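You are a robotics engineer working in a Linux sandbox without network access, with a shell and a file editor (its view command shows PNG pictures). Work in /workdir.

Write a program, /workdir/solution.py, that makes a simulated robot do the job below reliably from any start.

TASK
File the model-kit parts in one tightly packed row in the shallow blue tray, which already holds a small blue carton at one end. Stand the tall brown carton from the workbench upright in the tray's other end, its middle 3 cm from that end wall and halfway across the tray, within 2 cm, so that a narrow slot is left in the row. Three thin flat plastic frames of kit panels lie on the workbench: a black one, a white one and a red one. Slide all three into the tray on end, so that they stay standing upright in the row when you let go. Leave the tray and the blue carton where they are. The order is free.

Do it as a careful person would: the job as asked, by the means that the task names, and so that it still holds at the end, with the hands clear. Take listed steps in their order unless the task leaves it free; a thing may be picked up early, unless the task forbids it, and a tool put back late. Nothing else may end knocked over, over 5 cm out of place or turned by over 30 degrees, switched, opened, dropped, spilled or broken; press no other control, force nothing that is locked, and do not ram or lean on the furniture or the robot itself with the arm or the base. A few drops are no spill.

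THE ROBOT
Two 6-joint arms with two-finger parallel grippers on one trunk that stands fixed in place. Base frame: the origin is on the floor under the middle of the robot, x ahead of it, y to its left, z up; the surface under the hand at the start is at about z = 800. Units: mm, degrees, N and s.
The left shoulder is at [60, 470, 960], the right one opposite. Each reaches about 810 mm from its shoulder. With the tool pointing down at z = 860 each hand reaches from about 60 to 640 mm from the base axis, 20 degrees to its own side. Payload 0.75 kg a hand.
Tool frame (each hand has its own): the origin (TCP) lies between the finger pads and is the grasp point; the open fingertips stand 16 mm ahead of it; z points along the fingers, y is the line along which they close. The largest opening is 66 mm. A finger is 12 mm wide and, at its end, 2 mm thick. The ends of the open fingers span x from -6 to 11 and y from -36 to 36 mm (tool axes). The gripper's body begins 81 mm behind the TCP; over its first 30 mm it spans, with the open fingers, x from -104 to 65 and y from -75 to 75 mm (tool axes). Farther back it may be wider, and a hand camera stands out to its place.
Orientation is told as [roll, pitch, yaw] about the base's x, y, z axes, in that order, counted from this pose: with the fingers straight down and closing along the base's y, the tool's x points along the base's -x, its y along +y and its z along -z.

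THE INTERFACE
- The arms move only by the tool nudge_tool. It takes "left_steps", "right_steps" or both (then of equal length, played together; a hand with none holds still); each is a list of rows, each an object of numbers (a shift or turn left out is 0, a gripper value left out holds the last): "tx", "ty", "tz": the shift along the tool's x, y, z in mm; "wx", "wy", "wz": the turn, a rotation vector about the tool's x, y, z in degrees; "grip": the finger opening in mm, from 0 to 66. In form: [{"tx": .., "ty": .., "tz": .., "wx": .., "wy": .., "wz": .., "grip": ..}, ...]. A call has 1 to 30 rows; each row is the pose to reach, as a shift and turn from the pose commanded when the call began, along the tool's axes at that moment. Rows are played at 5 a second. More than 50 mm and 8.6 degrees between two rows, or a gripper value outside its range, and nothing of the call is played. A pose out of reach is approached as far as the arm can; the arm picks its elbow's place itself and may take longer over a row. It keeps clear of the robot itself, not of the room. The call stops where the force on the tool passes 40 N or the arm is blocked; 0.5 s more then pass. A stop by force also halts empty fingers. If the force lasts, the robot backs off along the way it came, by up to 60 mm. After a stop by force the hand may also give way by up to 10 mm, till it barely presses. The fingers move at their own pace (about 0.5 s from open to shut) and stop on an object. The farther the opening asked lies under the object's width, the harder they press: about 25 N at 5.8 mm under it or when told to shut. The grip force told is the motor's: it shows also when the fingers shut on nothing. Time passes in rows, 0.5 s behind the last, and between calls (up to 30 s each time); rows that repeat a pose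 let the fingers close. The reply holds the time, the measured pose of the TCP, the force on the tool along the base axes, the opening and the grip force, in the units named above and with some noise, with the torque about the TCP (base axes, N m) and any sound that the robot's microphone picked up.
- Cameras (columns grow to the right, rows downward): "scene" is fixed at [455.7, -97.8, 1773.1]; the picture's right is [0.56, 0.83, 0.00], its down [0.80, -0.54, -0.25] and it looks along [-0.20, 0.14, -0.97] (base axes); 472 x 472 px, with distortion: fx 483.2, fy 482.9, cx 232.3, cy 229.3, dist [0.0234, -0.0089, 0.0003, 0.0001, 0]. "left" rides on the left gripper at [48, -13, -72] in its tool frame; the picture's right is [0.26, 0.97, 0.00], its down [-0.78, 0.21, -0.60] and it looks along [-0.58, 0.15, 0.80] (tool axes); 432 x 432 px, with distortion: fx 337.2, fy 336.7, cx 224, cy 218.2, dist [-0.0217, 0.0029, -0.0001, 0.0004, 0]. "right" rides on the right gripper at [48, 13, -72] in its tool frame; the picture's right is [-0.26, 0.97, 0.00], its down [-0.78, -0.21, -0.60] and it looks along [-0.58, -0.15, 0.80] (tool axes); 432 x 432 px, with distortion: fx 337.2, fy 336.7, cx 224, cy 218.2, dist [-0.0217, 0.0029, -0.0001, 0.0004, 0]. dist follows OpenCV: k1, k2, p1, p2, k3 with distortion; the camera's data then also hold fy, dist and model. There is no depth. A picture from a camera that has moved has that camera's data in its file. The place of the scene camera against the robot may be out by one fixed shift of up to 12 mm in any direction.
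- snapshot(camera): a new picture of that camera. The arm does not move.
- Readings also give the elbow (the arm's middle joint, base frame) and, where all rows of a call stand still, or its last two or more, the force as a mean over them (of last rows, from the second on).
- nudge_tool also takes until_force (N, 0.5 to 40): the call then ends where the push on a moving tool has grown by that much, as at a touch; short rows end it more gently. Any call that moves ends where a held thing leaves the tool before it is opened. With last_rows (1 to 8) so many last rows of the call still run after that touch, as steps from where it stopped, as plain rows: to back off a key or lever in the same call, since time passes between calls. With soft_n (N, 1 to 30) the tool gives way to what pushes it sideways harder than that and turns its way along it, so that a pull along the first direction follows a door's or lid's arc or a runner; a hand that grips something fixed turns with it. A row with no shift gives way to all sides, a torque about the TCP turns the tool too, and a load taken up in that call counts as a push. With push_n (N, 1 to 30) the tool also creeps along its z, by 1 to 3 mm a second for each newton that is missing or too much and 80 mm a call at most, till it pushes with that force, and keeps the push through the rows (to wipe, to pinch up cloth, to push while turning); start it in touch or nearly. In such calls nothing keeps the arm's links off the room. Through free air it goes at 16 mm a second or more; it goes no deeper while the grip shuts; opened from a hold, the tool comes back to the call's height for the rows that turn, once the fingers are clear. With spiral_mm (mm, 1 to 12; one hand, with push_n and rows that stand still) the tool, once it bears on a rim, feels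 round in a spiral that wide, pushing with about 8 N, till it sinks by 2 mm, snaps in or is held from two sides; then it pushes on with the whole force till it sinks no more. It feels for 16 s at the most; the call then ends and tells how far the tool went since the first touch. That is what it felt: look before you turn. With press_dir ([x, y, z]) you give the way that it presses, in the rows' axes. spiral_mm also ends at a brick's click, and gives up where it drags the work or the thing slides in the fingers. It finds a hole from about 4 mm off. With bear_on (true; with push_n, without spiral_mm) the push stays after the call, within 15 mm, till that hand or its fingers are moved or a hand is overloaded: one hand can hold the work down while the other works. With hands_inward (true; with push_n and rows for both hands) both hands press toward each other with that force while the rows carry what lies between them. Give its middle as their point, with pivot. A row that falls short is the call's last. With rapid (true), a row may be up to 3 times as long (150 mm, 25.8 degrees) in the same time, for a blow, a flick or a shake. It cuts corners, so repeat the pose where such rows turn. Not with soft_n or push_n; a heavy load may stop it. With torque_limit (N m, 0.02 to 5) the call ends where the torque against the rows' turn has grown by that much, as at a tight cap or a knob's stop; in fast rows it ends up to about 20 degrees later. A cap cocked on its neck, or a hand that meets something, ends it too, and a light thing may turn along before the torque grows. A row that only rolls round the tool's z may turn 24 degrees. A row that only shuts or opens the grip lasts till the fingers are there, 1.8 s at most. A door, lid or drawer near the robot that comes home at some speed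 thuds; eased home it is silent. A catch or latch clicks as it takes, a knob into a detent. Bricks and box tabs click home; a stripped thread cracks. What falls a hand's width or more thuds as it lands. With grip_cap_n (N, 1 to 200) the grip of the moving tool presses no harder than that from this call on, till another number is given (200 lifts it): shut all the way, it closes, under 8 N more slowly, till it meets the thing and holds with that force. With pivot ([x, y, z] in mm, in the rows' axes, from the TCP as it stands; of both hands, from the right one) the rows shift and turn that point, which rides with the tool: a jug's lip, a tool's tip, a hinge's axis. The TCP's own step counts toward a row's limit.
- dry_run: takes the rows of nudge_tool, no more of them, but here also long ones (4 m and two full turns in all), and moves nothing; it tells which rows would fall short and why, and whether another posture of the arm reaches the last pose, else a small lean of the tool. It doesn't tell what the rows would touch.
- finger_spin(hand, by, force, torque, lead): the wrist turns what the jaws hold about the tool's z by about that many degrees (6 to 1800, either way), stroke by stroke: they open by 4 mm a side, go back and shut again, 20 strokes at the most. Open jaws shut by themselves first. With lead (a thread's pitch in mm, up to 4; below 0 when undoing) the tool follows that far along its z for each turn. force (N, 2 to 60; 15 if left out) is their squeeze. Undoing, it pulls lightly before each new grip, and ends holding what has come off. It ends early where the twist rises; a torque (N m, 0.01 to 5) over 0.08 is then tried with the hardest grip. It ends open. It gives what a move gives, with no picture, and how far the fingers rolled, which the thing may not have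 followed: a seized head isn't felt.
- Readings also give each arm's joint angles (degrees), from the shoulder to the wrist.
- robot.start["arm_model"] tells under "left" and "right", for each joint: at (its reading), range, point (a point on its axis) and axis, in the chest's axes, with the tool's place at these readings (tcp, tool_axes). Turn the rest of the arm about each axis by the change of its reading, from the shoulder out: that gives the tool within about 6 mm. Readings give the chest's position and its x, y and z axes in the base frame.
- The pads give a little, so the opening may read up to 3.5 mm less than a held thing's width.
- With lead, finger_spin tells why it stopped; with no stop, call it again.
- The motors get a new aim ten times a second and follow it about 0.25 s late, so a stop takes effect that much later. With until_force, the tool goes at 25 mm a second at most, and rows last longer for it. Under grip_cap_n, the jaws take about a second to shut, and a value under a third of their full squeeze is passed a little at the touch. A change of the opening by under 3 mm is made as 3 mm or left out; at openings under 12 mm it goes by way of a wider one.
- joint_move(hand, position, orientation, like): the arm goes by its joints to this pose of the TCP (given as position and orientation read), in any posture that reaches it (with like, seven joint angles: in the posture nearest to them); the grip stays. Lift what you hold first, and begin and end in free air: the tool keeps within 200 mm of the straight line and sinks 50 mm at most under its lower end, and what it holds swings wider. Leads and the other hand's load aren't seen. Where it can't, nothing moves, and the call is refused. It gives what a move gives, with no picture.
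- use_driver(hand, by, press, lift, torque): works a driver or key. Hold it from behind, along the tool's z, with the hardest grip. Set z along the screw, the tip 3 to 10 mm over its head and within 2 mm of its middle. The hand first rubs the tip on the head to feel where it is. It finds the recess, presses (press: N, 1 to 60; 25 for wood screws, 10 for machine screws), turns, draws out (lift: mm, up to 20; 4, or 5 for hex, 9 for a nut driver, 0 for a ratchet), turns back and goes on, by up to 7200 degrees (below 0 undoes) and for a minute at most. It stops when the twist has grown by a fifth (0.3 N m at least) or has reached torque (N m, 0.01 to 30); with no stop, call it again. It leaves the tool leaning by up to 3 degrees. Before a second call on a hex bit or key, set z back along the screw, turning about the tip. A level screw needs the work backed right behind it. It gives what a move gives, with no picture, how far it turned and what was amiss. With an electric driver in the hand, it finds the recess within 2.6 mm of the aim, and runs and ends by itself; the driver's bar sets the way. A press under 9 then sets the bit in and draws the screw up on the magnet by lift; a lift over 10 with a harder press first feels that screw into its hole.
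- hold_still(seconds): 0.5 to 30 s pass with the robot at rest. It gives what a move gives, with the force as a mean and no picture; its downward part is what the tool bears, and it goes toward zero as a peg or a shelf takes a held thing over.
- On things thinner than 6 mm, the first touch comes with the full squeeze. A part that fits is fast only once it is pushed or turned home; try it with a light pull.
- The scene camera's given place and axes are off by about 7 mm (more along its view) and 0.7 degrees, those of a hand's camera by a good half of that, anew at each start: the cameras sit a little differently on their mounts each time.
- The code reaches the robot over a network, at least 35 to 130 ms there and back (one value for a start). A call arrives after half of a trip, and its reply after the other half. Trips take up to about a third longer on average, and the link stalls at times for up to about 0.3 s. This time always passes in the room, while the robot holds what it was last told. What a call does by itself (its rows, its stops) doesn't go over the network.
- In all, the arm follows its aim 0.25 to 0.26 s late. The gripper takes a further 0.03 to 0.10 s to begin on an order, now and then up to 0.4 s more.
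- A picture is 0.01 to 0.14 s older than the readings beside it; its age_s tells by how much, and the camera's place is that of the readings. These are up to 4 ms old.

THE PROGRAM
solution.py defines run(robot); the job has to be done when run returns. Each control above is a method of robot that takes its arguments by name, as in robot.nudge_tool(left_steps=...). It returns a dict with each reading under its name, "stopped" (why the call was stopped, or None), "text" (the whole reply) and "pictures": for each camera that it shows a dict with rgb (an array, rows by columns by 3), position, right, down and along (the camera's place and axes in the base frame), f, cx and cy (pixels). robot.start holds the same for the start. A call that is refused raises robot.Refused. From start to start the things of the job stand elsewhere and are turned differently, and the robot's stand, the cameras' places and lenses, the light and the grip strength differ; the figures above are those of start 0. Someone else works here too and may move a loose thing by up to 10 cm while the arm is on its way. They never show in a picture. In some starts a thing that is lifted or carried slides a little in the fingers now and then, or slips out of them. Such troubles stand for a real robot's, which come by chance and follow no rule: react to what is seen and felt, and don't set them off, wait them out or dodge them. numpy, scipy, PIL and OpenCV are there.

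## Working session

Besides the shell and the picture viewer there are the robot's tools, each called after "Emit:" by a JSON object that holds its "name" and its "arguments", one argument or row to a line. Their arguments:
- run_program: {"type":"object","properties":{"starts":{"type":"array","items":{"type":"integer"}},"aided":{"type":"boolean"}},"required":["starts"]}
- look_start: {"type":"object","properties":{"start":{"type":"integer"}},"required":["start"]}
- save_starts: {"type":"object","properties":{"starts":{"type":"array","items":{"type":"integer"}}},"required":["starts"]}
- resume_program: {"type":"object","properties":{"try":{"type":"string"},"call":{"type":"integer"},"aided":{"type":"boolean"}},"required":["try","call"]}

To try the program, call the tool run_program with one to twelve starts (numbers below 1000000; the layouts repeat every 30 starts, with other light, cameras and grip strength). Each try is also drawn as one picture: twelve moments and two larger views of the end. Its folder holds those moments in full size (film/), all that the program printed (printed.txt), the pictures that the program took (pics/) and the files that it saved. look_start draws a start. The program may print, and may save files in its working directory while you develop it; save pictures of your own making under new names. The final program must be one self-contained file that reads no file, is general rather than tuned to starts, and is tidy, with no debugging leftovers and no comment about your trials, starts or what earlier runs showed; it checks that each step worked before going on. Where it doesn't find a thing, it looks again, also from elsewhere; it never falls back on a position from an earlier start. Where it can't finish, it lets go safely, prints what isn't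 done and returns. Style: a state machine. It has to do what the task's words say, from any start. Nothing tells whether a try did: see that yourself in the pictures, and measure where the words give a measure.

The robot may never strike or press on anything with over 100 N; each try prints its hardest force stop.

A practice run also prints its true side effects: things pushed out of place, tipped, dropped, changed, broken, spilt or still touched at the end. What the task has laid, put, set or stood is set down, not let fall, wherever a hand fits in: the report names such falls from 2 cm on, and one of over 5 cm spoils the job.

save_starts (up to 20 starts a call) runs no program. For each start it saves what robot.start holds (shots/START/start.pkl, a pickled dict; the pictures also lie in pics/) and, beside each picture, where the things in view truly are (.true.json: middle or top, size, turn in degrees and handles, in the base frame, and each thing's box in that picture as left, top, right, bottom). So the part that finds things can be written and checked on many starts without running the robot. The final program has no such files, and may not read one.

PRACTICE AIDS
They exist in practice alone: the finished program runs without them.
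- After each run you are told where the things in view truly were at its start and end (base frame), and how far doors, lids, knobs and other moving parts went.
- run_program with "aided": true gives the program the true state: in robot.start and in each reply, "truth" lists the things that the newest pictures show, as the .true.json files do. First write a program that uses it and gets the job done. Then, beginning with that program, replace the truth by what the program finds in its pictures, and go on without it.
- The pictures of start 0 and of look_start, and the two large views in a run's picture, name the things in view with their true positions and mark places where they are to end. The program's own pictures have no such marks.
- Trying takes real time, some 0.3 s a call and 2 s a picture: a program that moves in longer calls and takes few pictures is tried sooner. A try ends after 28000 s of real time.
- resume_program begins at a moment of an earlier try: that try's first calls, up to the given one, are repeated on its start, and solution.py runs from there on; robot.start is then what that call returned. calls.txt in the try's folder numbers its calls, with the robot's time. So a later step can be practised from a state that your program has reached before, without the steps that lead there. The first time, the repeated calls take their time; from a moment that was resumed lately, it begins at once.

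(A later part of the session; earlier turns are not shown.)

View /workdir/m1.png

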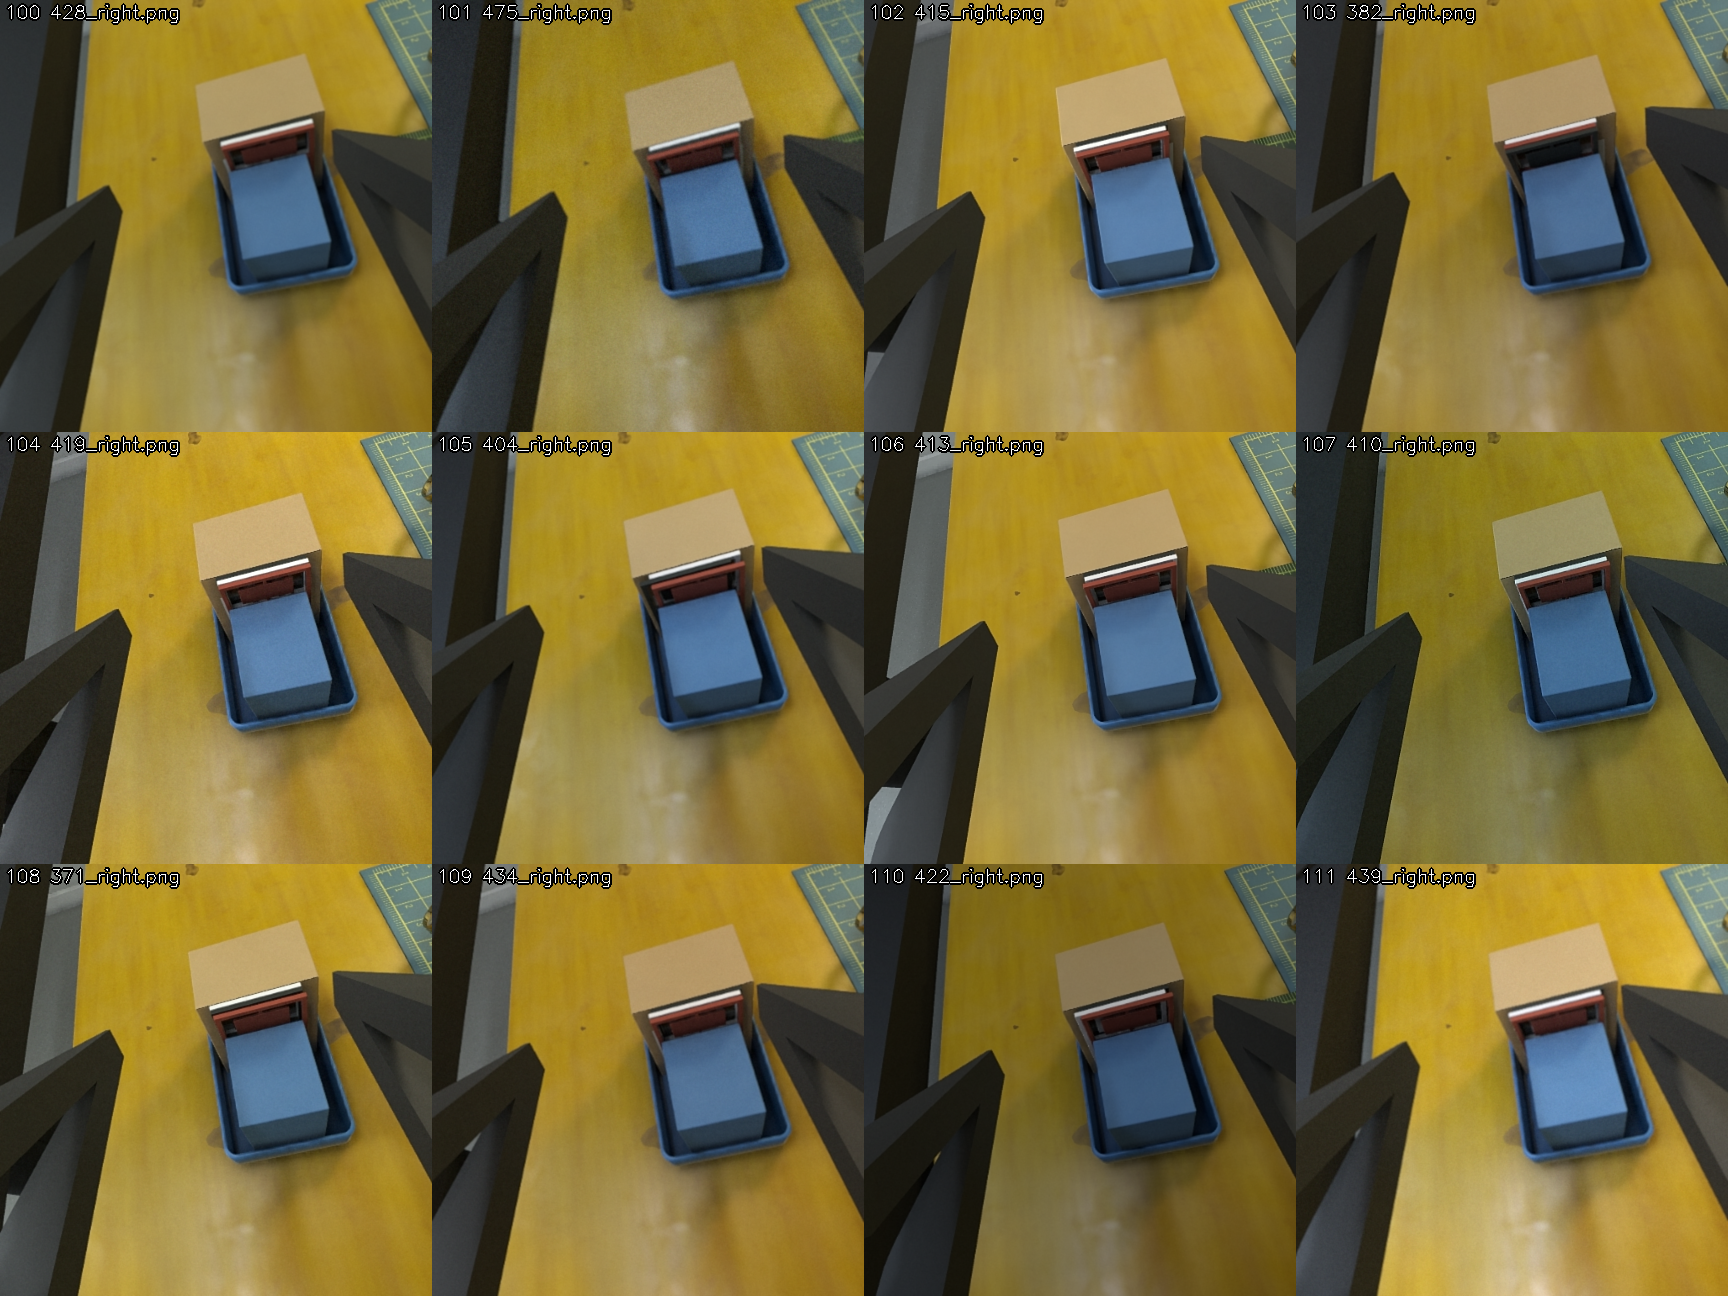

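View /workdir/runs/039_start110/film.png

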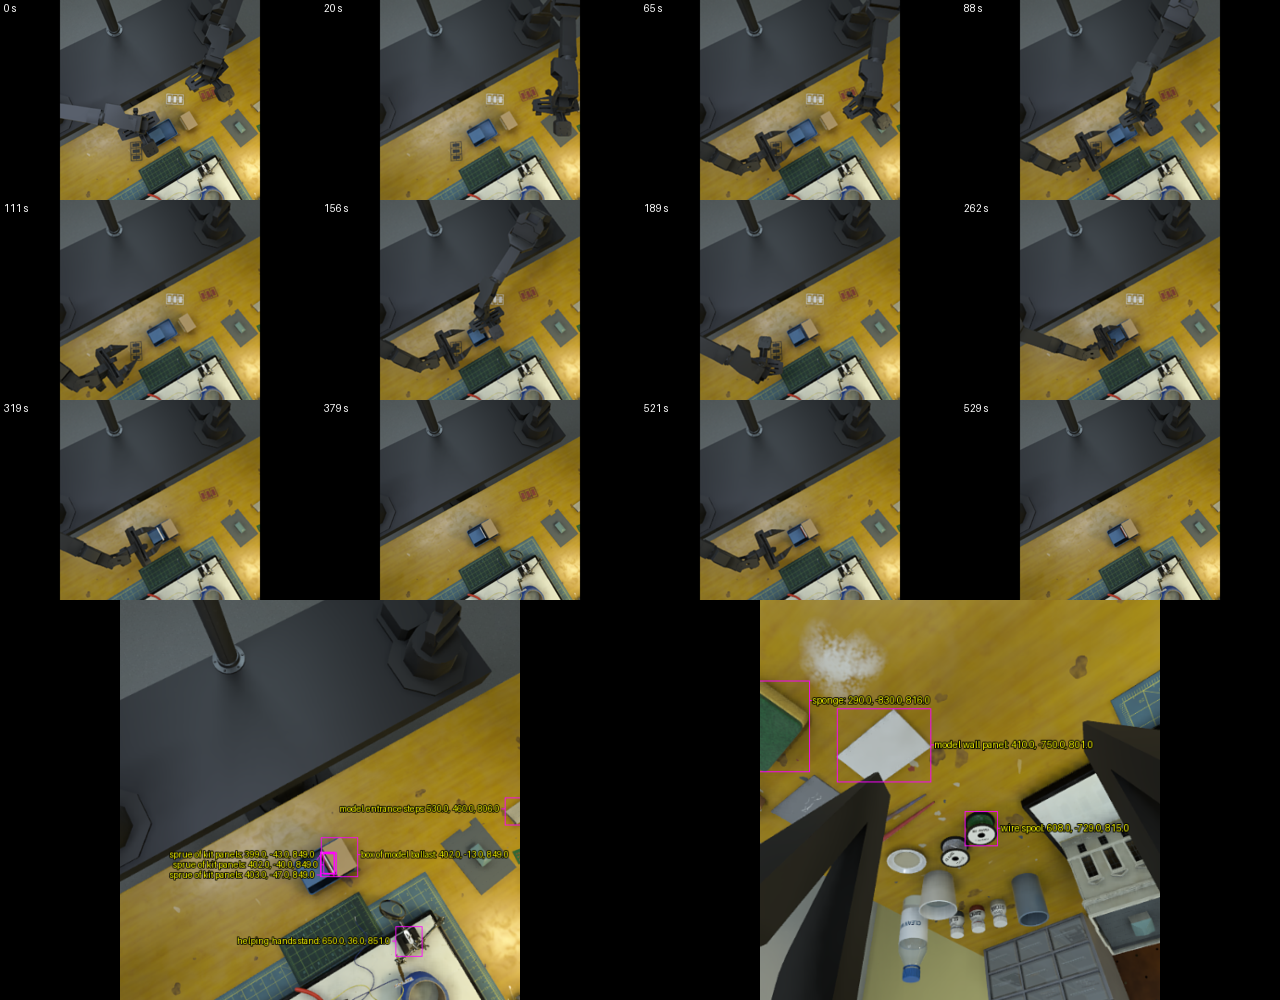

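Emit:
{"name": "run_program", "arguments": {
  "starts": [112,113,114,115,116,117,118,119,120],
  "aided": false
}}

```text
start 112: the program ran to its end; ended at 577 s after 404 calls; force stops 0; side effects: none; picture: runs/040_start112/film.png
truly, at the start (base frame, mm): box of model ballast middle [418.0, 92.0, 845.0], turned 0.0 degrees; sprue of kit panels middle [310.0, -232.0, 801.0], turned 149.0 degrees; helping-hands stand middle [650.0, 36.0, 851.0], turned -92.0 degrees; sprue of kit panels middle [283.0, 22.0, 801.0], turned 28.0 degrees; sprue of kit panels middle [261.0, 197.0, 801.0], turned -37.0 degrees; box of model diodes middle [400.0, -80.0, 839.0], turned -90.0 degrees; parts tray middle [400.0, -50.0, 812.0], turned -90.0 degrees; small craft mat middle [554.0, -122.0, 803.0], turned -90.0 degrees; magnifier middle [569.0, 34.0, 856.0], turned to -0.2 degrees (shut -5.0, open 95.0); magnifier wing nut middle [625.0, 30.0, 886.0], turned to 0.0 degrees (shut -180.0, open 90.0); clip wing nut middle [647.0, -13.0, 895.0], turned to 0.0 degrees (shut -180.0, open 90.0); yellow strip lead middle [664.0, -151.0, 881.0]; clip arm middle [664.0, -24.0, 921.0], turned to -0.0 degrees (shut -60.0, open 60.0); blue strip lead middle [654.0, -88.0, 846.0]; wired light strip middle [676.0, -32.0, 947.0], turned -97.0 degrees; crocodile clip middle [674.0, -27.0, 927.0], turned to -0.1 degrees (shut 0.0, open 26.0)
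truly, at the end (base frame, mm): box of model ballast middle [403.0, -13.0, 849.0], turned -1.0 degrees; parts tray top [402.0, -50.0, 804.0], turned -91.0 degrees; sprue of kit panels middle [401.0, -40.0, 849.0], turned -1.0 degrees; helping-hands stand middle [650.0, 36.0, 851.0], turned -92.0 degrees; sprue of kit panels middle [401.0, -48.0, 849.0], turned -1.0 degrees; sprue of kit panels middle [401.0, -43.0, 849.0], turned 179.0 degrees; model wall panel middle [410.0, -750.0, 801.0], turned -90.0 degrees; sponge middle [290.0, -830.0, 816.0]; wire spool middle [608.0, -729.0, 815.0], turned 60.0 degrees
truly, parts that move: magnifier turns from -5 (shut) to 95 (open) degrees: -0.2 at the start, -0.2 to -0.2 on the way, -0.2 at the end; magnifier wing nut turns from -180 (shut) to 90 (open) degrees: 0 at the start, 0 to 0 on the way, 0 at the end; clip wing nut turns from -180 (shut) to 90 (open) degrees: 0 at the start, 0 to 0 on the way, 0 at the end; clip arm turns from -60 (shut) to 60 (open) degrees: -0 at the start, -0 to -0 on the way, -0 at the end; crocodile clip turns from 0 (shut) to 26 (open) degrees: -0.1 at the start, -0.1 to -0.1 on the way, -0.1 at the end; spare-clamp wing nut turns from -180 (shut) to 90 (open) degrees: -0 at the start, -0 to -0 on the way, -0 at the end; spare clamp pin turns from -50 (shut) to 50 (open) degrees: -0 at the start, -0 to -0 on the way, -0 at the end; stand cross bar turns from -60 (shut) to 60 (open) degrees: -0 at the start, -0 to -0 on the way, -0 at the end
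The row is complete.

start 113: the program ran to its end; ended at 579 s after 419 calls; force stops 0; side effects: none; picture: runs/040_start113/film.png
truly, at the start (base frame, mm): box of model ballast middle [403.0, 198.0, 845.0], turned 0.0 degrees; parts tray top [400.0, -100.0, 804.0], turned -90.0 degrees; sprue of kit panels middle [376.0, -288.0, 801.0], turned -25.0 degrees; helping-hands stand middle [650.0, -14.0, 851.0], turned -92.0 degrees; sprue of kit panels middle [265.0, 72.0, 801.0], turned 104.0 degrees; sprue of kit panels middle [269.0, 237.0, 801.0], turned 94.0 degrees; box of model diodes middle [400.0, -130.0, 839.0], turned -90.0 degrees; parts tray middle [400.0, -100.0, 812.0], turned -90.0 degrees; small craft mat middle [554.0, -172.0, 803.0], turned -90.0 degrees; magnifier middle [569.0, -16.0, 856.0], turned to -0.2 degrees (shut -5.0, open 95.0); clip wing nut middle [647.0, -63.0, 895.0], turned to 0.0 degrees (shut -180.0, open 90.0); clip arm middle [664.0, -74.0, 921.0], turned to -0.0 degrees (shut -60.0, open 60.0); blue strip lead middle [654.0, -138.0, 846.0]; wired light strip middle [676.0, -82.0, 947.0], turned -97.0 degrees; crocodile clip middle [674.0, -77.0, 927.0], turned to -0.1 degrees (shut 0.0, open 26.0); yellow strip lead middle [664.0, -201.0, 881.0]
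truly, at the end (base frame, mm): box of model ballast middle [401.0, -61.0, 849.0], turned 0.0 degrees; sprue of kit panels middle [403.0, -88.0, 849.0], turned -180.0 degrees; helping-hands stand middle [650.0, -14.0, 851.0], turned -92.0 degrees; sprue of kit panels middle [402.0, -91.0, 849.0], turned 0.0 degrees; sprue of kit panels middle [403.0, -96.0, 849.0], turned 0.0 degrees; model wall panel middle [410.0, -800.0, 801.0], turned -90.0 degrees; model entrance steps middle [530.0, 410.0, 806.0], turned -86.0 degrees; sponge middle [290.0, -880.0, 816.0]
truly, parts that move: magnifier turns from -5 (shut) to 95 (open) degrees: -0.2 at the start, -0.2 to -0.2 on the way, -0.2 at the end; clip wing nut turns from -180 (shut) to 90 (open) degrees: 0 at the start, 0 to 0 on the way, 0 at the end; clip arm turns from -60 (shut) to 60 (open) degrees: -0 at the start, -0 to -0 on the way, -0 at the end; crocodile clip turns from 0 (shut) to 26 (open) degrees: -0.1 at the start, -0.1 to -0.1 on the way, -0.1 at the end; spare-clamp wing nut turns from -180 (shut) to 90 (open) degrees: -0 at the start, -0 to -0 on the way, -0 at the end; spare clamp pin turns from -50 (shut) to 50 (open) degrees: -0 at the start, -0 to -0 on the way, -0 at the end; stand cross bar turns from -60 (shut) to 60 (open) degrees: -0 at the start, -0 to -0 on the way, -0 at the end; bar wing nut turns from -180 (shut) to 90 (open) degrees: -0 at the start, -0 to -0 on the way, -0 at the end
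STAND_CARTON: stopped in row 1 (left hand): the held thing left the tool
The row is complete.

start 114: the program ran to its end; ended at 495 s after 368 calls; force stops 0; side effects: none; picture: runs/040_start114/film.png
truly, at the start (base frame, mm): box of model ballast middle [295.0, 248.0, 845.0], turned 0.0 degrees; sprue of kit panels middle [307.0, -164.0, 801.0], turned -80.0 degrees; helping-hands stand middle [650.0, 86.0, 851.0], turned -91.0 degrees; sprue of kit panels middle [380.0, 111.0, 801.0], turned 90.0 degrees; sprue of kit panels middle [385.0, 289.0, 801.0], turned 93.0 degrees; box of model diodes middle [400.0, -30.0, 839.0], turned -90.0 degrees; parts tray middle [400.0, 0.0, 812.0], turned -90.0 degrees; small craft mat middle [554.0, -72.0, 803.0], turned -90.0 degrees; magnifier middle [569.0, 85.0, 856.0], turned to -0.2 degrees (shut -5.0, open 95.0); clip wing nut middle [647.0, 37.0, 895.0], turned to 0.0 degrees (shut -180.0, open 90.0); notched model roof middle [570.0, 350.0, 810.0], turned -84.0 degrees; clip arm middle [664.0, 26.0, 921.0], turned to -0.0 degrees (shut -60.0, open 60.0); yellow strip lead middle [665.0, -101.0, 881.0]; spare clamp pin middle [629.0, 169.0, 851.0], turned to -0.0 degrees (shut -50.0, open 50.0); spare-clamp wing nut middle [639.0, 169.0, 863.0], turned to -0.0 degrees (shut -180.0, open 90.0); blue strip lead middle [654.0, -38.0, 846.0]
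truly, at the end (base frame, mm): box of model ballast middle [403.0, 38.0, 849.0], turned -1.0 degrees; sprue of kit panels middle [402.0, 11.0, 849.0], turned 179.0 degrees; helping-hands stand middle [650.0, 86.0, 851.0], turned -91.0 degrees; sprue of kit panels middle [404.0, 3.0, 849.0], turned -1.0 degrees; sprue of kit panels middle [402.0, 8.0, 849.0], turned -1.0 degrees; model wall panel middle [410.0, -700.0, 801.0], turned -90.0 degrees; sponge middle [290.0, -780.0, 816.0]; model entrance steps middle [530.0, 510.0, 806.0], turned -86.0 degrees; wire spool middle [609.0, -679.0, 815.0], turned 60.0 degrees; model platform panel middle [410.0, -860.0, 801.0], turned -90.0 degrees; art brush middle [500.0, -820.0, 805.0], turned -92.0 degrees; soldering iron middle [702.0, 535.0, 842.0], turned -90.0 degrees; green circuit board middle [625.0, 452.0, 801.0], turned -98.0 degrees; notched model roof middle [570.0, 350.0, 810.0], turned -84.0 degrees; art brush middle [530.0, -820.0, 805.0], turned -87.0 degrees
truly, parts that move: magnifier turns from -5 (shut) to 95 (open) degrees: -0.2 at the start, -0.2 to -0.2 on the way, -0.2 at the end; clip wing nut turns from -180 (shut) to 90 (open) degrees: 0 at the start, 0 to 0 on the way, 0 at the end; clip arm turns from -60 (shut) to 60 (open) degrees: -0 at the start, -0 to -0 on the way, -0 at the end; spare clamp pin turns from -50 (shut) to 50 (open) degrees: -0 at the start, -0 to -0 on the way, -0 at the end; spare-clamp wing nut turns from -180 (shut) to 90 (open) degrees: -0 at the start, -0 to -0 on the way, -0 at the end; crocodile clip turns from 0 (shut) to 26 (open) degrees: -0.1 at the start, -0.1 to -0.1 on the way, -0.1 at the end; pliers handle turns from 0 (shut) to 50 (open) degrees: 34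 at the start, 34 to 34 on the way, 34 at the end; stand cross bar turns from -60 (shut) to 60 (open) degrees: -0 at the start, -0 to -0 on the way, -0 at the end
The row is complete.

start 115: the program ran to its end; ended at 533 s after 378 calls; force stops 0; side effects: none; picture: runs/040_start115/film.png
truly, at the start (base frame, mm): box of model ballast middle [455.0, 171.0, 845.0], turned 0.0 degrees; sprue of kit panels middle [309.0, -236.0, 801.0], turned -167.0 degrees; helping-hands stand middle [650.0, 86.0, 851.0], turned -92.0 degrees; sprue of kit panels middle [276.0, 278.0, 801.0], turned 2.0 degrees; sprue of kit panels middle [404.0, 293.0, 801.0], turned -61.0 degrees; box of model diodes middle [400.0, -30.0, 839.0], turned -90.0 degrees; notched model roof middle [570.0, 350.0, 810.0], turned -84.0 degrees; parts tray middle [400.0, 0.0, 812.0], turned -90.0 degrees; model entrance steps middle [530.0, 510.0, 806.0], turned -86.0 degrees; magnifier middle [569.0, 84.0, 856.0], turned to -0.2 degrees (shut -5.0, open 95.0); green circuit board middle [625.0, 452.0, 801.0], turned -98.0 degrees; magnifier wing nut middle [626.0, 80.0, 886.0], turned to 0.0 degrees (shut -180.0, open 90.0); small craft mat middle [554.0, -72.0, 803.0], turned -90.0 degrees; stand cross bar middle [650.0, 97.0, 876.0], turned to -0.0 degrees (shut -60.0, open 60.0); bar wing nut middle [663.0, 104.0, 879.0], turned to -0.0 degrees (shut -180.0, open 90.0); solder reel middle [702.0, 440.0, 815.0], turned -70.0 degrees
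truly, at the end (base frame, mm): box of model ballast middle [403.0, 37.0, 849.0], turned 0.0 degrees; parts tray top [401.0, 0.0, 804.0], turned -90.0 degrees; sprue of kit panels middle [402.0, 10.0, 849.0], turned 0.0 degrees; helping-hands stand middle [650.0, 86.0, 851.0], turned -92.0 degrees; sprue of kit panels middle [400.0, 7.0, 849.0], turned 180.0 degrees; sprue of kit panels middle [399.0, 2.0, 849.0], turned 180.0 degrees; model wall panel middle [410.0, -700.0, 801.0], turned -90.0 degrees; sponge middle [290.0, -780.0, 816.0]; model entrance steps middle [530.0, 510.0, 806.0], turned -86.0 degrees; wire spool middle [609.0, -679.0, 815.0], turned 60.0 degrees; model platform panel middle [410.0, -860.0, 801.0], turned -90.0 degrees; art brush middle [500.0, -820.0, 805.0], turned -92.0 degrees; soldering iron middle [702.0, 535.0, 842.0], turned -90.0 degrees; green circuit board middle [625.0, 452.0, 801.0], turned -98.0 degrees; notched model roof middle [570.0, 350.0, 810.0], turned -84.0 degrees
truly, parts that move: magnifier turns from -5 (shut) to 95 (open) degrees: -0.2 at the start, -0.2 to -0.2 on the way, -0.2 at the end; magnifier wing nut turns from -180 (shut) to 90 (open) degrees: 0 at the start, 0 to 0 on the way, 0 at the end; stand cross bar turns from -60 (shut) to 60 (open) degrees: -0 at the start, -0 to -0 on the way, -0 at the end; bar wing nut turns from -180 (shut) to 90 (open) degrees: -0 at the start, -0 to -0 on the way, -0 at the end; clip wing nut turns from -180 (shut) to 90 (open) degrees: 0 at the start, 0 to 0 on the way, 0 at the end; clip arm turns from -60 (shut) to 60 (open) degrees: -0 at the start, -0 to -0 on the way, -0 at the end; crocodile clip turns from 0 (shut) to 26 (open) degrees: -0.1 at the start, -0.1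 to -0.1 on the way, -0.1 at the end; pliers handle turns from 0 (shut) to 50 (open) degrees: 34 at the start, 34 to 34 on the way, 34 at the end
The row is complete.

start 116: the program ran to its end; ended at 572 s after 397 calls; force stops 0; side effects: none; picture: runs/040_start116/film.png
truly, at the start (base frame, mm): box of model ballast middle [394.0, 188.0, 845.0], turned 0.0 degrees; sprue of kit panels middle [263.0, -292.0, 801.0], turned -57.0 degrees; helping-hands stand middle [650.0, 36.0, 851.0], turned -91.0 degrees; sprue of kit panels middle [283.0, 174.0, 801.0], turned -34.0 degrees; sprue of kit panels middle [309.0, 271.0, 801.0], turned -77.0 degrees; box of model diodes middle [400.0, -80.0, 839.0], turned -90.0 degrees; parts tray middle [400.0, -50.0, 812.0], turned -90.0 degrees; magnifier middle [569.0, 35.0, 856.0], turned to -0.2 degrees (shut -5.0, open 95.0); small craft mat middle [554.0, -122.0, 803.0], turned -90.0 degrees; magnifier wing nut middle [625.0, 31.0, 886.0], turned to 0.0 degrees (shut -180.0, open 90.0); clip wing nut middle [647.0, -13.0, 895.0], turned to 0.0 degrees (shut -180.0, open 90.0); notched model roof middle [570.0, 300.0, 810.0], turned -84.0 degrees; clip arm middle [664.0, -24.0, 921.0], turned to -0.0 degrees (shut -60.0, open 60.0); spare clamp pin middle [629.0, 119.0, 851.0], turned to -0.0 degrees (shut -50.0, open 50.0); wired light strip middle [676.0, -32.0, 947.0], turned -97.0 degrees; crocodile clip middle [674.0, -26.0, 927.0], turned to -0.1 degrees (shut 0.0, open 26.0)
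truly, at the end (base frame, mm): box of model ballast middle [404.0, -13.0, 849.0], turned -1.0 degrees; sprue of kit panels middle [406.0, -42.0, 849.0], turned 180.0 degrees; helping-hands stand middle [650.0, 36.0, 851.0], turned -91.0 degrees; sprue of kit panels middle [404.0, -39.0, 849.0], turned 179.0 degrees; sprue of kit panels middle [405.0, -47.0, 849.0], turned 180.0 degrees; model wall panel middle [410.0, -750.0, 801.0], turned -90.0 degrees; model entrance steps middle [530.0, 460.0, 806.0], turned -86.0 degrees; sponge middle [290.0, -830.0, 816.0]; wire spool middle [609.0, -729.0, 815.0], turned 60.0 degrees; soldering iron middle [702.0, 485.0, 842.0], turned -90.0 degrees
truly, parts that move: magnifier turns from -5 (shut) to 95 (open) degrees: -0.2 at the start, -0.2 to -0.2 on the way, -0.2 at the end; magnifier wing nut turns from -180 (shut) to 90 (open) degrees: 0 at the start, 0 to 0 on the way, 0 at the end; clip wing nut turns from -180 (shut) to 90 (open) degrees: 0 at the start, 0 to 0 on the way, 0 at the end; clip arm turns from -60 (shut) to 60 (open) degrees: -0 at the start, -0 to -0 on the way, -0 at the end; spare clamp pin turns from -50 (shut) to 50 (open) degrees: -0 at the start, -0 to -0 on the way, -0 at the end; crocodile clip turns from 0 (shut) to 26 (open) degrees: -0.1 at the start, -0.1 to -0.1 on the way, -0.1 at the end; stand cross bar turns from -60 (shut) to 60 (open) degrees: -0 at the start, -0 to -0 on the way, -0 at the end; pliers handle turns from 0 (shut) to 50 (open) degrees: 34 at the start, 34 to 34 on the way, 34 at the end
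APPROACH: the left camera does not show the brown one where it was
The row is complete.

start 117: the program ran to its end; ended at 506 s after 376 calls; force stops 0; side effects: none; picture: runs/040_start117/film.png
truly, at the start (base frame, mm): box of model ballast middle [441.0, 140.0, 845.0], turned 0.0 degrees; parts tray top [450.0, 0.0, 804.0], turned -90.0 degrees; sprue of kit panels middle [373.0, -191.0, 801.0], turned -97.0 degrees; helping-hands stand middle [700.0, 86.0, 851.0], turned -92.0 degrees; sprue of kit panels middle [345.0, 251.0, 801.0], turned -162.0 degrees; sprue of kit panels middle [364.0, 351.0, 801.0], turned -170.0 degrees; box of model diodes middle [450.0, -30.0, 839.0], turned -90.0 degrees; parts tray middle [450.0, 0.0, 812.0], turned -90.0 degrees; small craft mat middle [604.0, -72.0, 803.0], turned -90.0 degrees; magnifier middle [619.0, 84.0, 856.0], turned to -0.2 degrees (shut -5.0, open 95.0); clip wing nut middle [697.0, 37.0, 895.0], turned to 0.0 degrees (shut -180.0, open 90.0); clip arm middle [714.0, 26.0, 921.0], turned to -0.0 degrees (shut -60.0, open 60.0); blue strip lead middle [704.0, -39.0, 846.0]; yellow strip lead middle [715.0, -101.0, 881.0]; wired light strip middle [726.0, 18.0, 947.0], turned -97.0 degrees; notched model roof middle [620.0, 350.0, 810.0], turned -84.0 degrees
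truly, at the end (base frame, mm): box of model ballast middle [452.0, 36.0, 849.0], turned 0.0 degrees; parts tray top [451.0, 0.0, 804.0], turned -90.0 degrees; sprue of kit panels middle [451.0, 10.0, 849.0], turned 180.0 degrees; helping-hands stand middle [700.0, 86.0, 851.0], turned -92.0 degrees; sprue of kit panels middle [453.0, 7.0, 849.0], turned 180.0 degrees; sprue of kit panels middle [453.0, 4.0, 849.0], turned -1.0 degrees; model wall panel middle [460.0, -700.0, 801.0], turned -90.0 degrees; sponge middle [340.0, -780.0, 816.0]; model entrance steps middle [580.0, 510.0, 806.0], turned -86.0 degrees; model platform panel middle [460.0, -860.0, 801.0], turned -90.0 degrees
truly, parts that move: magnifier turns from -5 (shut) to 95 (open) degrees: -0.2 at the start, -0.2 to -0.2 on the way, -0.2 at the end; clip wing nut turns from -180 (shut) to 90 (open) degrees: 0 at the start, 0 to 0 on the way, 0 at the end; clip arm turns from -60 (shut) to 60 (open) degrees: -0 at the start, -0 to -0 on the way, -0 at the end; stand cross bar turns from -60 (shut) to 60 (open) degrees: -0 at the start, -0 to -0 on the way, -0 at the end; spare clamp pin turns from -50 (shut) to 50 (open) degrees: -0 at the start, -0 to -0 on the way, -0 at the end; spare-clamp wing nut turns from -180 (shut) to 90 (open) degrees: -0 at the start, -0 to -0 on the way, -0 at the end; pliers handle turns from 0 (shut) to 50 (open) degrees: 34 at the start, 34 to 34 on the way, 34 at the end; magnifier wing nut turns from -180 (shut) to 90 (open) degrees: 0 at the start, 0 to 0 on the way, 0 at the end
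The row is complete.

start 118: the program ran to its end; ended at 584 s after 365 calls; force stops 0; side effects: none; picture: runs/040_start118/film.png
truly, at the start (base frame, mm): box of model ballast middle [447.0, 163.0, 845.0], turned 0.0 degrees; parts tray top [400.0, -50.0, 804.0], turned -90.0 degrees; sprue of kit panels middle [302.0, -341.0, 801.0], turned 87.0 degrees; helping-hands stand middle [650.0, 36.0, 851.0], turned -92.0 degrees; sprue of kit panels middle [296.0, 215.0, 801.0], turned -158.0 degrees; sprue of kit panels middle [263.0, 357.0, 801.0], turned -87.0 degrees; box of model diodes middle [400.0, -80.0, 839.0], turned -90.0 degrees; parts tray middle [400.0, -50.0, 812.0], turned -90.0 degrees; magnifier middle [569.0, 34.0, 856.0], turned to -0.2 degrees (shut -5.0, open 95.0); small craft mat middle [554.0, -122.0, 803.0], turned -90.0 degrees; magnifier wing nut middle [625.0, 30.0, 886.0], turned to 0.0 degrees (shut -180.0, open 90.0); clip wing nut middle [647.0, -13.0, 895.0], turned to 0.0 degrees (shut -180.0, open 90.0); spare clamp pin middle [629.0, 119.0, 851.0], turned to -0.0 degrees (shut -50.0, open 50.0); spare-clamp wing nut middle [639.0, 119.0, 863.0], turned to -0.0 degrees (shut -180.0, open 90.0); clip arm middle [664.0, -24.0, 921.0], turned to -0.0 degrees (shut -60.0, open 60.0); notched model roof middle [570.0, 300.0, 810.0], turned -84.0 degrees
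truly, at the end (base frame, mm): box of model ballast middle [402.0, -14.0, 849.0], turned 0.0 degrees; sprue of kit panels middle [403.0, -40.0, 849.0], turned 180.0 degrees; helping-hands stand middle [650.0, 36.0, 851.0], turned -92.0 degrees; sprue of kit panels middle [522.0, -12.0, 805.0], turned 96.0 degrees; sprue of kit panels middle [403.0, -45.0, 849.0], turned 180.0 degrees; model wall panel middle [410.0, -750.0, 801.0], turned -90.0 degrees; sponge middle [290.0, -830.0, 816.0]; wire spool middle [608.0, -729.0, 815.0], turned 60.0 degrees
truly, parts that move: magnifier turns from -5 (shut) to 95 (open) degrees: -0.2 at the start, -0.2 to -0.2 on the way, -0.2 at the end; magnifier wing nut turns from -180 (shut) to 90 (open) degrees: 0 at the start, 0 to 0 on the way, 0 at the end; clip wing nut turns from -180 (shut) to 90 (open) degrees: 0 at the start, 0 to 0 on the way, 0 at the end; spare clamp pin turns from -50 (shut) to 50 (open) degrees: -0 at the start, -0 to -0 on the way, -0 at the end; spare-clamp wing nut turns from -180 (shut) to 90 (open) degrees: -0 at the start, -0 to -0 on the way, -0 at the end; clip arm turns from -60 (shut) to 60 (open) degrees: -0 at the start, -0 to -0 on the way, -0 at the end; stand cross bar turns from -60 (shut) to 60 (open) degrees: -0 at the start, -0 to -0 on the way, -0 at the end; pliers handle turns from 0 (shut) to 50 (open) degrees: 34 at the start, 34 to 34 on the way, 34 at the end
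OFFER_FRAME: stopped in row 1 (right hand): the held thing left the tool
CHECK_ROW: the white frame does not stand in the slot
APPROACH: the left camera does not show the red one where it was
SEARCH: found nothing more that can be picked up
SEARCH: found nothing more that can be picked up
Not done. Missing from the row: white

start 119: the program ran to its end; ended at 602 s after 433 calls; force stops 0; side effects: none; picture: runs/040_start119/film.png
truly, at the start (base frame, mm): box of model ballast middle [363.0, 215.0, 845.0], turned 0.0 degrees; parts tray top [400.0, -50.0, 804.0], turned -90.0 degrees; sprue of kit panels middle [270.0, -93.0, 801.0], turned -27.0 degrees; helping-hands stand middle [650.0, 36.0, 851.0], turned -91.0 degrees; sprue of kit panels middle [254.0, 80.0, 801.0], turned -110.0 degrees; sprue of kit panels middle [291.0, 296.0, 801.0], turned 102.0 degrees; box of model diodes middle [400.0, -80.0, 839.0], turned -90.0 degrees; parts tray middle [400.0, -50.0, 812.0], turned -90.0 degrees; magnifier middle [569.0, 35.0, 856.0], turned to -0.2 degrees (shut -5.0, open 95.0); small craft mat middle [554.0, -122.0, 803.0], turned -90.0 degrees; magnifier wing nut middle [625.0, 31.0, 886.0], turned to 0.0 degrees (shut -180.0, open 90.0); clip wing nut middle [647.0, -13.0, 895.0], turned to 0.0 degrees (shut -180.0, open 90.0); clip arm middle [664.0, -24.0, 921.0], turned to -0.0 degrees (shut -60.0, open 60.0); wired light strip middle [676.0, -32.0, 947.0], turned -97.0 degrees; spare clamp pin middle [629.0, 119.0, 851.0], turned to -0.0 degrees (shut -50.0, open 50.0); spare-clamp wing nut middle [639.0, 119.0, 863.0], turned to -0.0 degrees (shut -180.0, open 90.0)
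truly, at the end (base frame, mm): box of model ballast middle [401.0, -13.0, 849.0], turned 0.0 degrees; sprue of kit panels middle [402.0, -40.0, 849.0], turned 180.0 degrees; helping-hands stand middle [650.0, 36.0, 851.0], turned -91.0 degrees; sprue of kit panels middle [397.0, -45.0, 849.0], turned 0.0 degrees; sprue of kit panels middle [400.0, -48.0, 849.0], turned 0.0 degrees; model wall panel middle [410.0, -750.0, 801.0], turned -90.0 degrees; sponge middle [290.0, -830.0, 816.0]; wire spool middle [609.0, -729.0, 815.0], turned 60.0 degrees
truly, parts that move: magnifier turns from -5 (shut) to 95 (open) degrees: -0.2 at the start, -0.2 to -0.2 on the way, -0.2 at the end; magnifier wing nut turns from -180 (shut) to 90 (open) degrees: 0 at the start, 0 to 0 on the way, 0 at the end; clip wing nut turns from -180 (shut) to 90 (open) degrees: 0 at the start, 0 to 0 on the way, 0 at the end; clip arm turns from -60 (shut) to 60 (open) degrees: -0 at the start, -0 to -0 on the way, -0 at the end; spare clamp pin turns from -50 (shut) to 50 (open) degrees: -0 at the start, -0 to -0 on the way, -0 at the end; spare-clamp wing nut turns from -180 (shut) to 90 (open) degrees: -0 at the start, -0 to -0 on the way, -0 at the end; stand cross bar turns from -60 (shut) to 60 (open) degrees: -0 at the start, -0 to -0 on the way, -0 at the end; pliers handle turns from 0 (shut) to 50 (open) degrees: 34 at the start, 34 to 34 on the way, 34 at the end
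APPROACH: the left camera does not show the brown one where it was
The row is complete.

start 120: the program ran to its end; ended at 549 s after 390 calls; force stops 0; side effects: none; picture: runs/040_start120/film.png
truly, at the start (base frame, mm): box of model ballast middle [413.0, 262.0, 845.0], turned 0.0 degrees; parts tray top [400.0, 0.0, 804.0], turned -90.0 degrees; sprue of kit panels middle [405.0, -192.0, 801.0], turned 55.0 degrees; helping-hands stand middle [650.0, 86.0, 851.0], turned -92.0 degrees; sprue of kit panels middle [274.0, 143.0, 801.0], turned -66.0 degrees; sprue of kit panels middle [328.0, 344.0, 801.0], turned -77.0 degrees; box of model diodes middle [400.0, -30.0, 839.0], turned -90.0 degrees; parts tray middle [400.0, 0.0, 812.0], turned -90.0 degrees; small craft mat middle [554.0, -72.0, 803.0], turned -90.0 degrees; magnifier middle [569.0, 84.0, 856.0], turned to -0.2 degrees (shut -5.0, open 95.0); magnifier wing nut middle [626.0, 80.0, 886.0], turned to 0.0 degrees (shut -180.0, open 90.0); clip wing nut middle [647.0, 37.0, 895.0], turned to 0.0 degrees (shut -180.0, open 90.0); clip arm middle [664.0, 26.0, 921.0], turned to -0.0 degrees (shut -60.0, open 60.0); wired light strip middle [676.0, 18.0, 947.0], turned -97.0 degrees; crocodile clip middle [674.0, 23.0, 927.0], turned to -0.1 degrees (shut 0.0, open 26.0); blue strip lead middle [654.0, -38.0, 846.0]
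truly, at the end (base frame, mm): box of model ballast middle [403.0, 37.0, 849.0], turned 0.0 degrees; sprue of kit panels middle [403.0, 10.0, 849.0], turned 180.0 degrees; helping-hands stand middle [650.0, 86.0, 851.0], turned -92.0 degrees; sprue of kit panels middle [399.0, 6.0, 849.0], turned -180.0 degrees; sprue of kit panels middle [405.0, 0.0, 849.0], turned 180.0 degrees; model wall panel middle [410.0, -700.0, 801.0], turned -90.0 degrees; sponge middle [290.0, -780.0, 816.0]; model entrance steps middle [530.0, 510.0, 806.0], turned -86.0 degrees; wire spool middle [609.0, -679.0, 815.0], turned 60.0 degrees; model platform panel middle [410.0, -860.0, 801.0], turned -90.0 degrees; art brush middle [500.0, -820.0, 805.0], turned -92.0 degrees; green circuit board middle [625.0, 452.0, 801.0], turned -98.0 degrees; notched model roof middle [570.0, 350.0, 810.0], turned -84.0 degrees
truly, parts that move: magnifier turns from -5 (shut) to 95 (open) degrees: -0.2 at the start, -0.2 to -0.2 on the way, -0.2 at the end; magnifier wing nut turns from -180 (shut) to 90 (open) degrees: 0 at the start, 0 to 0 on the way, 0 at the end; clip wing nut turns from -180 (shut) to 90 (open) degrees: 0 at the start, 0 to 0 on the way, 0 at the end; clip arm turns from -60 (shut) to 60 (open) degrees: -0 at the start, -0 to -0 on the way, -0 at the end; crocodile clip turns from 0 (shut) to 26 (open) degrees: -0.1 at the start, -0.1 to -0.1 on the way, -0.1 at the end; pliers handle turns from 0 (shut) to 50 (open) degrees: 34 at the start, 34 to 34 on the way, 34 at the end; spare clamp pin turns from -50 (shut) to 50 (open) degrees: -0 at the start, -0 to -0 on the way, -0 at the end; spare-clamp wing nut turns from -180 (shut) to 90 (open) degrees: -0 at the start, -0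 to -0 on the way, -0 at the end
The row is complete.
```

```bash
cd /workdir; grep -n "left the tool" runs/040_start118/calls.txt | cut -c1-200; ls runs/040_start118/film; ls runs/040_start118/pics | grep scene.png
```

```text
00_0s.png
01_39s.png
02_66s.png
03_100s.png
04_127s.png
05_174s.png
06_212s.png
07_301s.png
08_372s.png
09_481s.png
10_563s.png
11_584s.png
000_scene.png
007_scene.png
024_scene.png
089_scene.png
124_scene.png
170_scene.png
200_scene.png
283_scene.png
294_scene.png
324_scene.png
404_scene.png
405_scene.png
```

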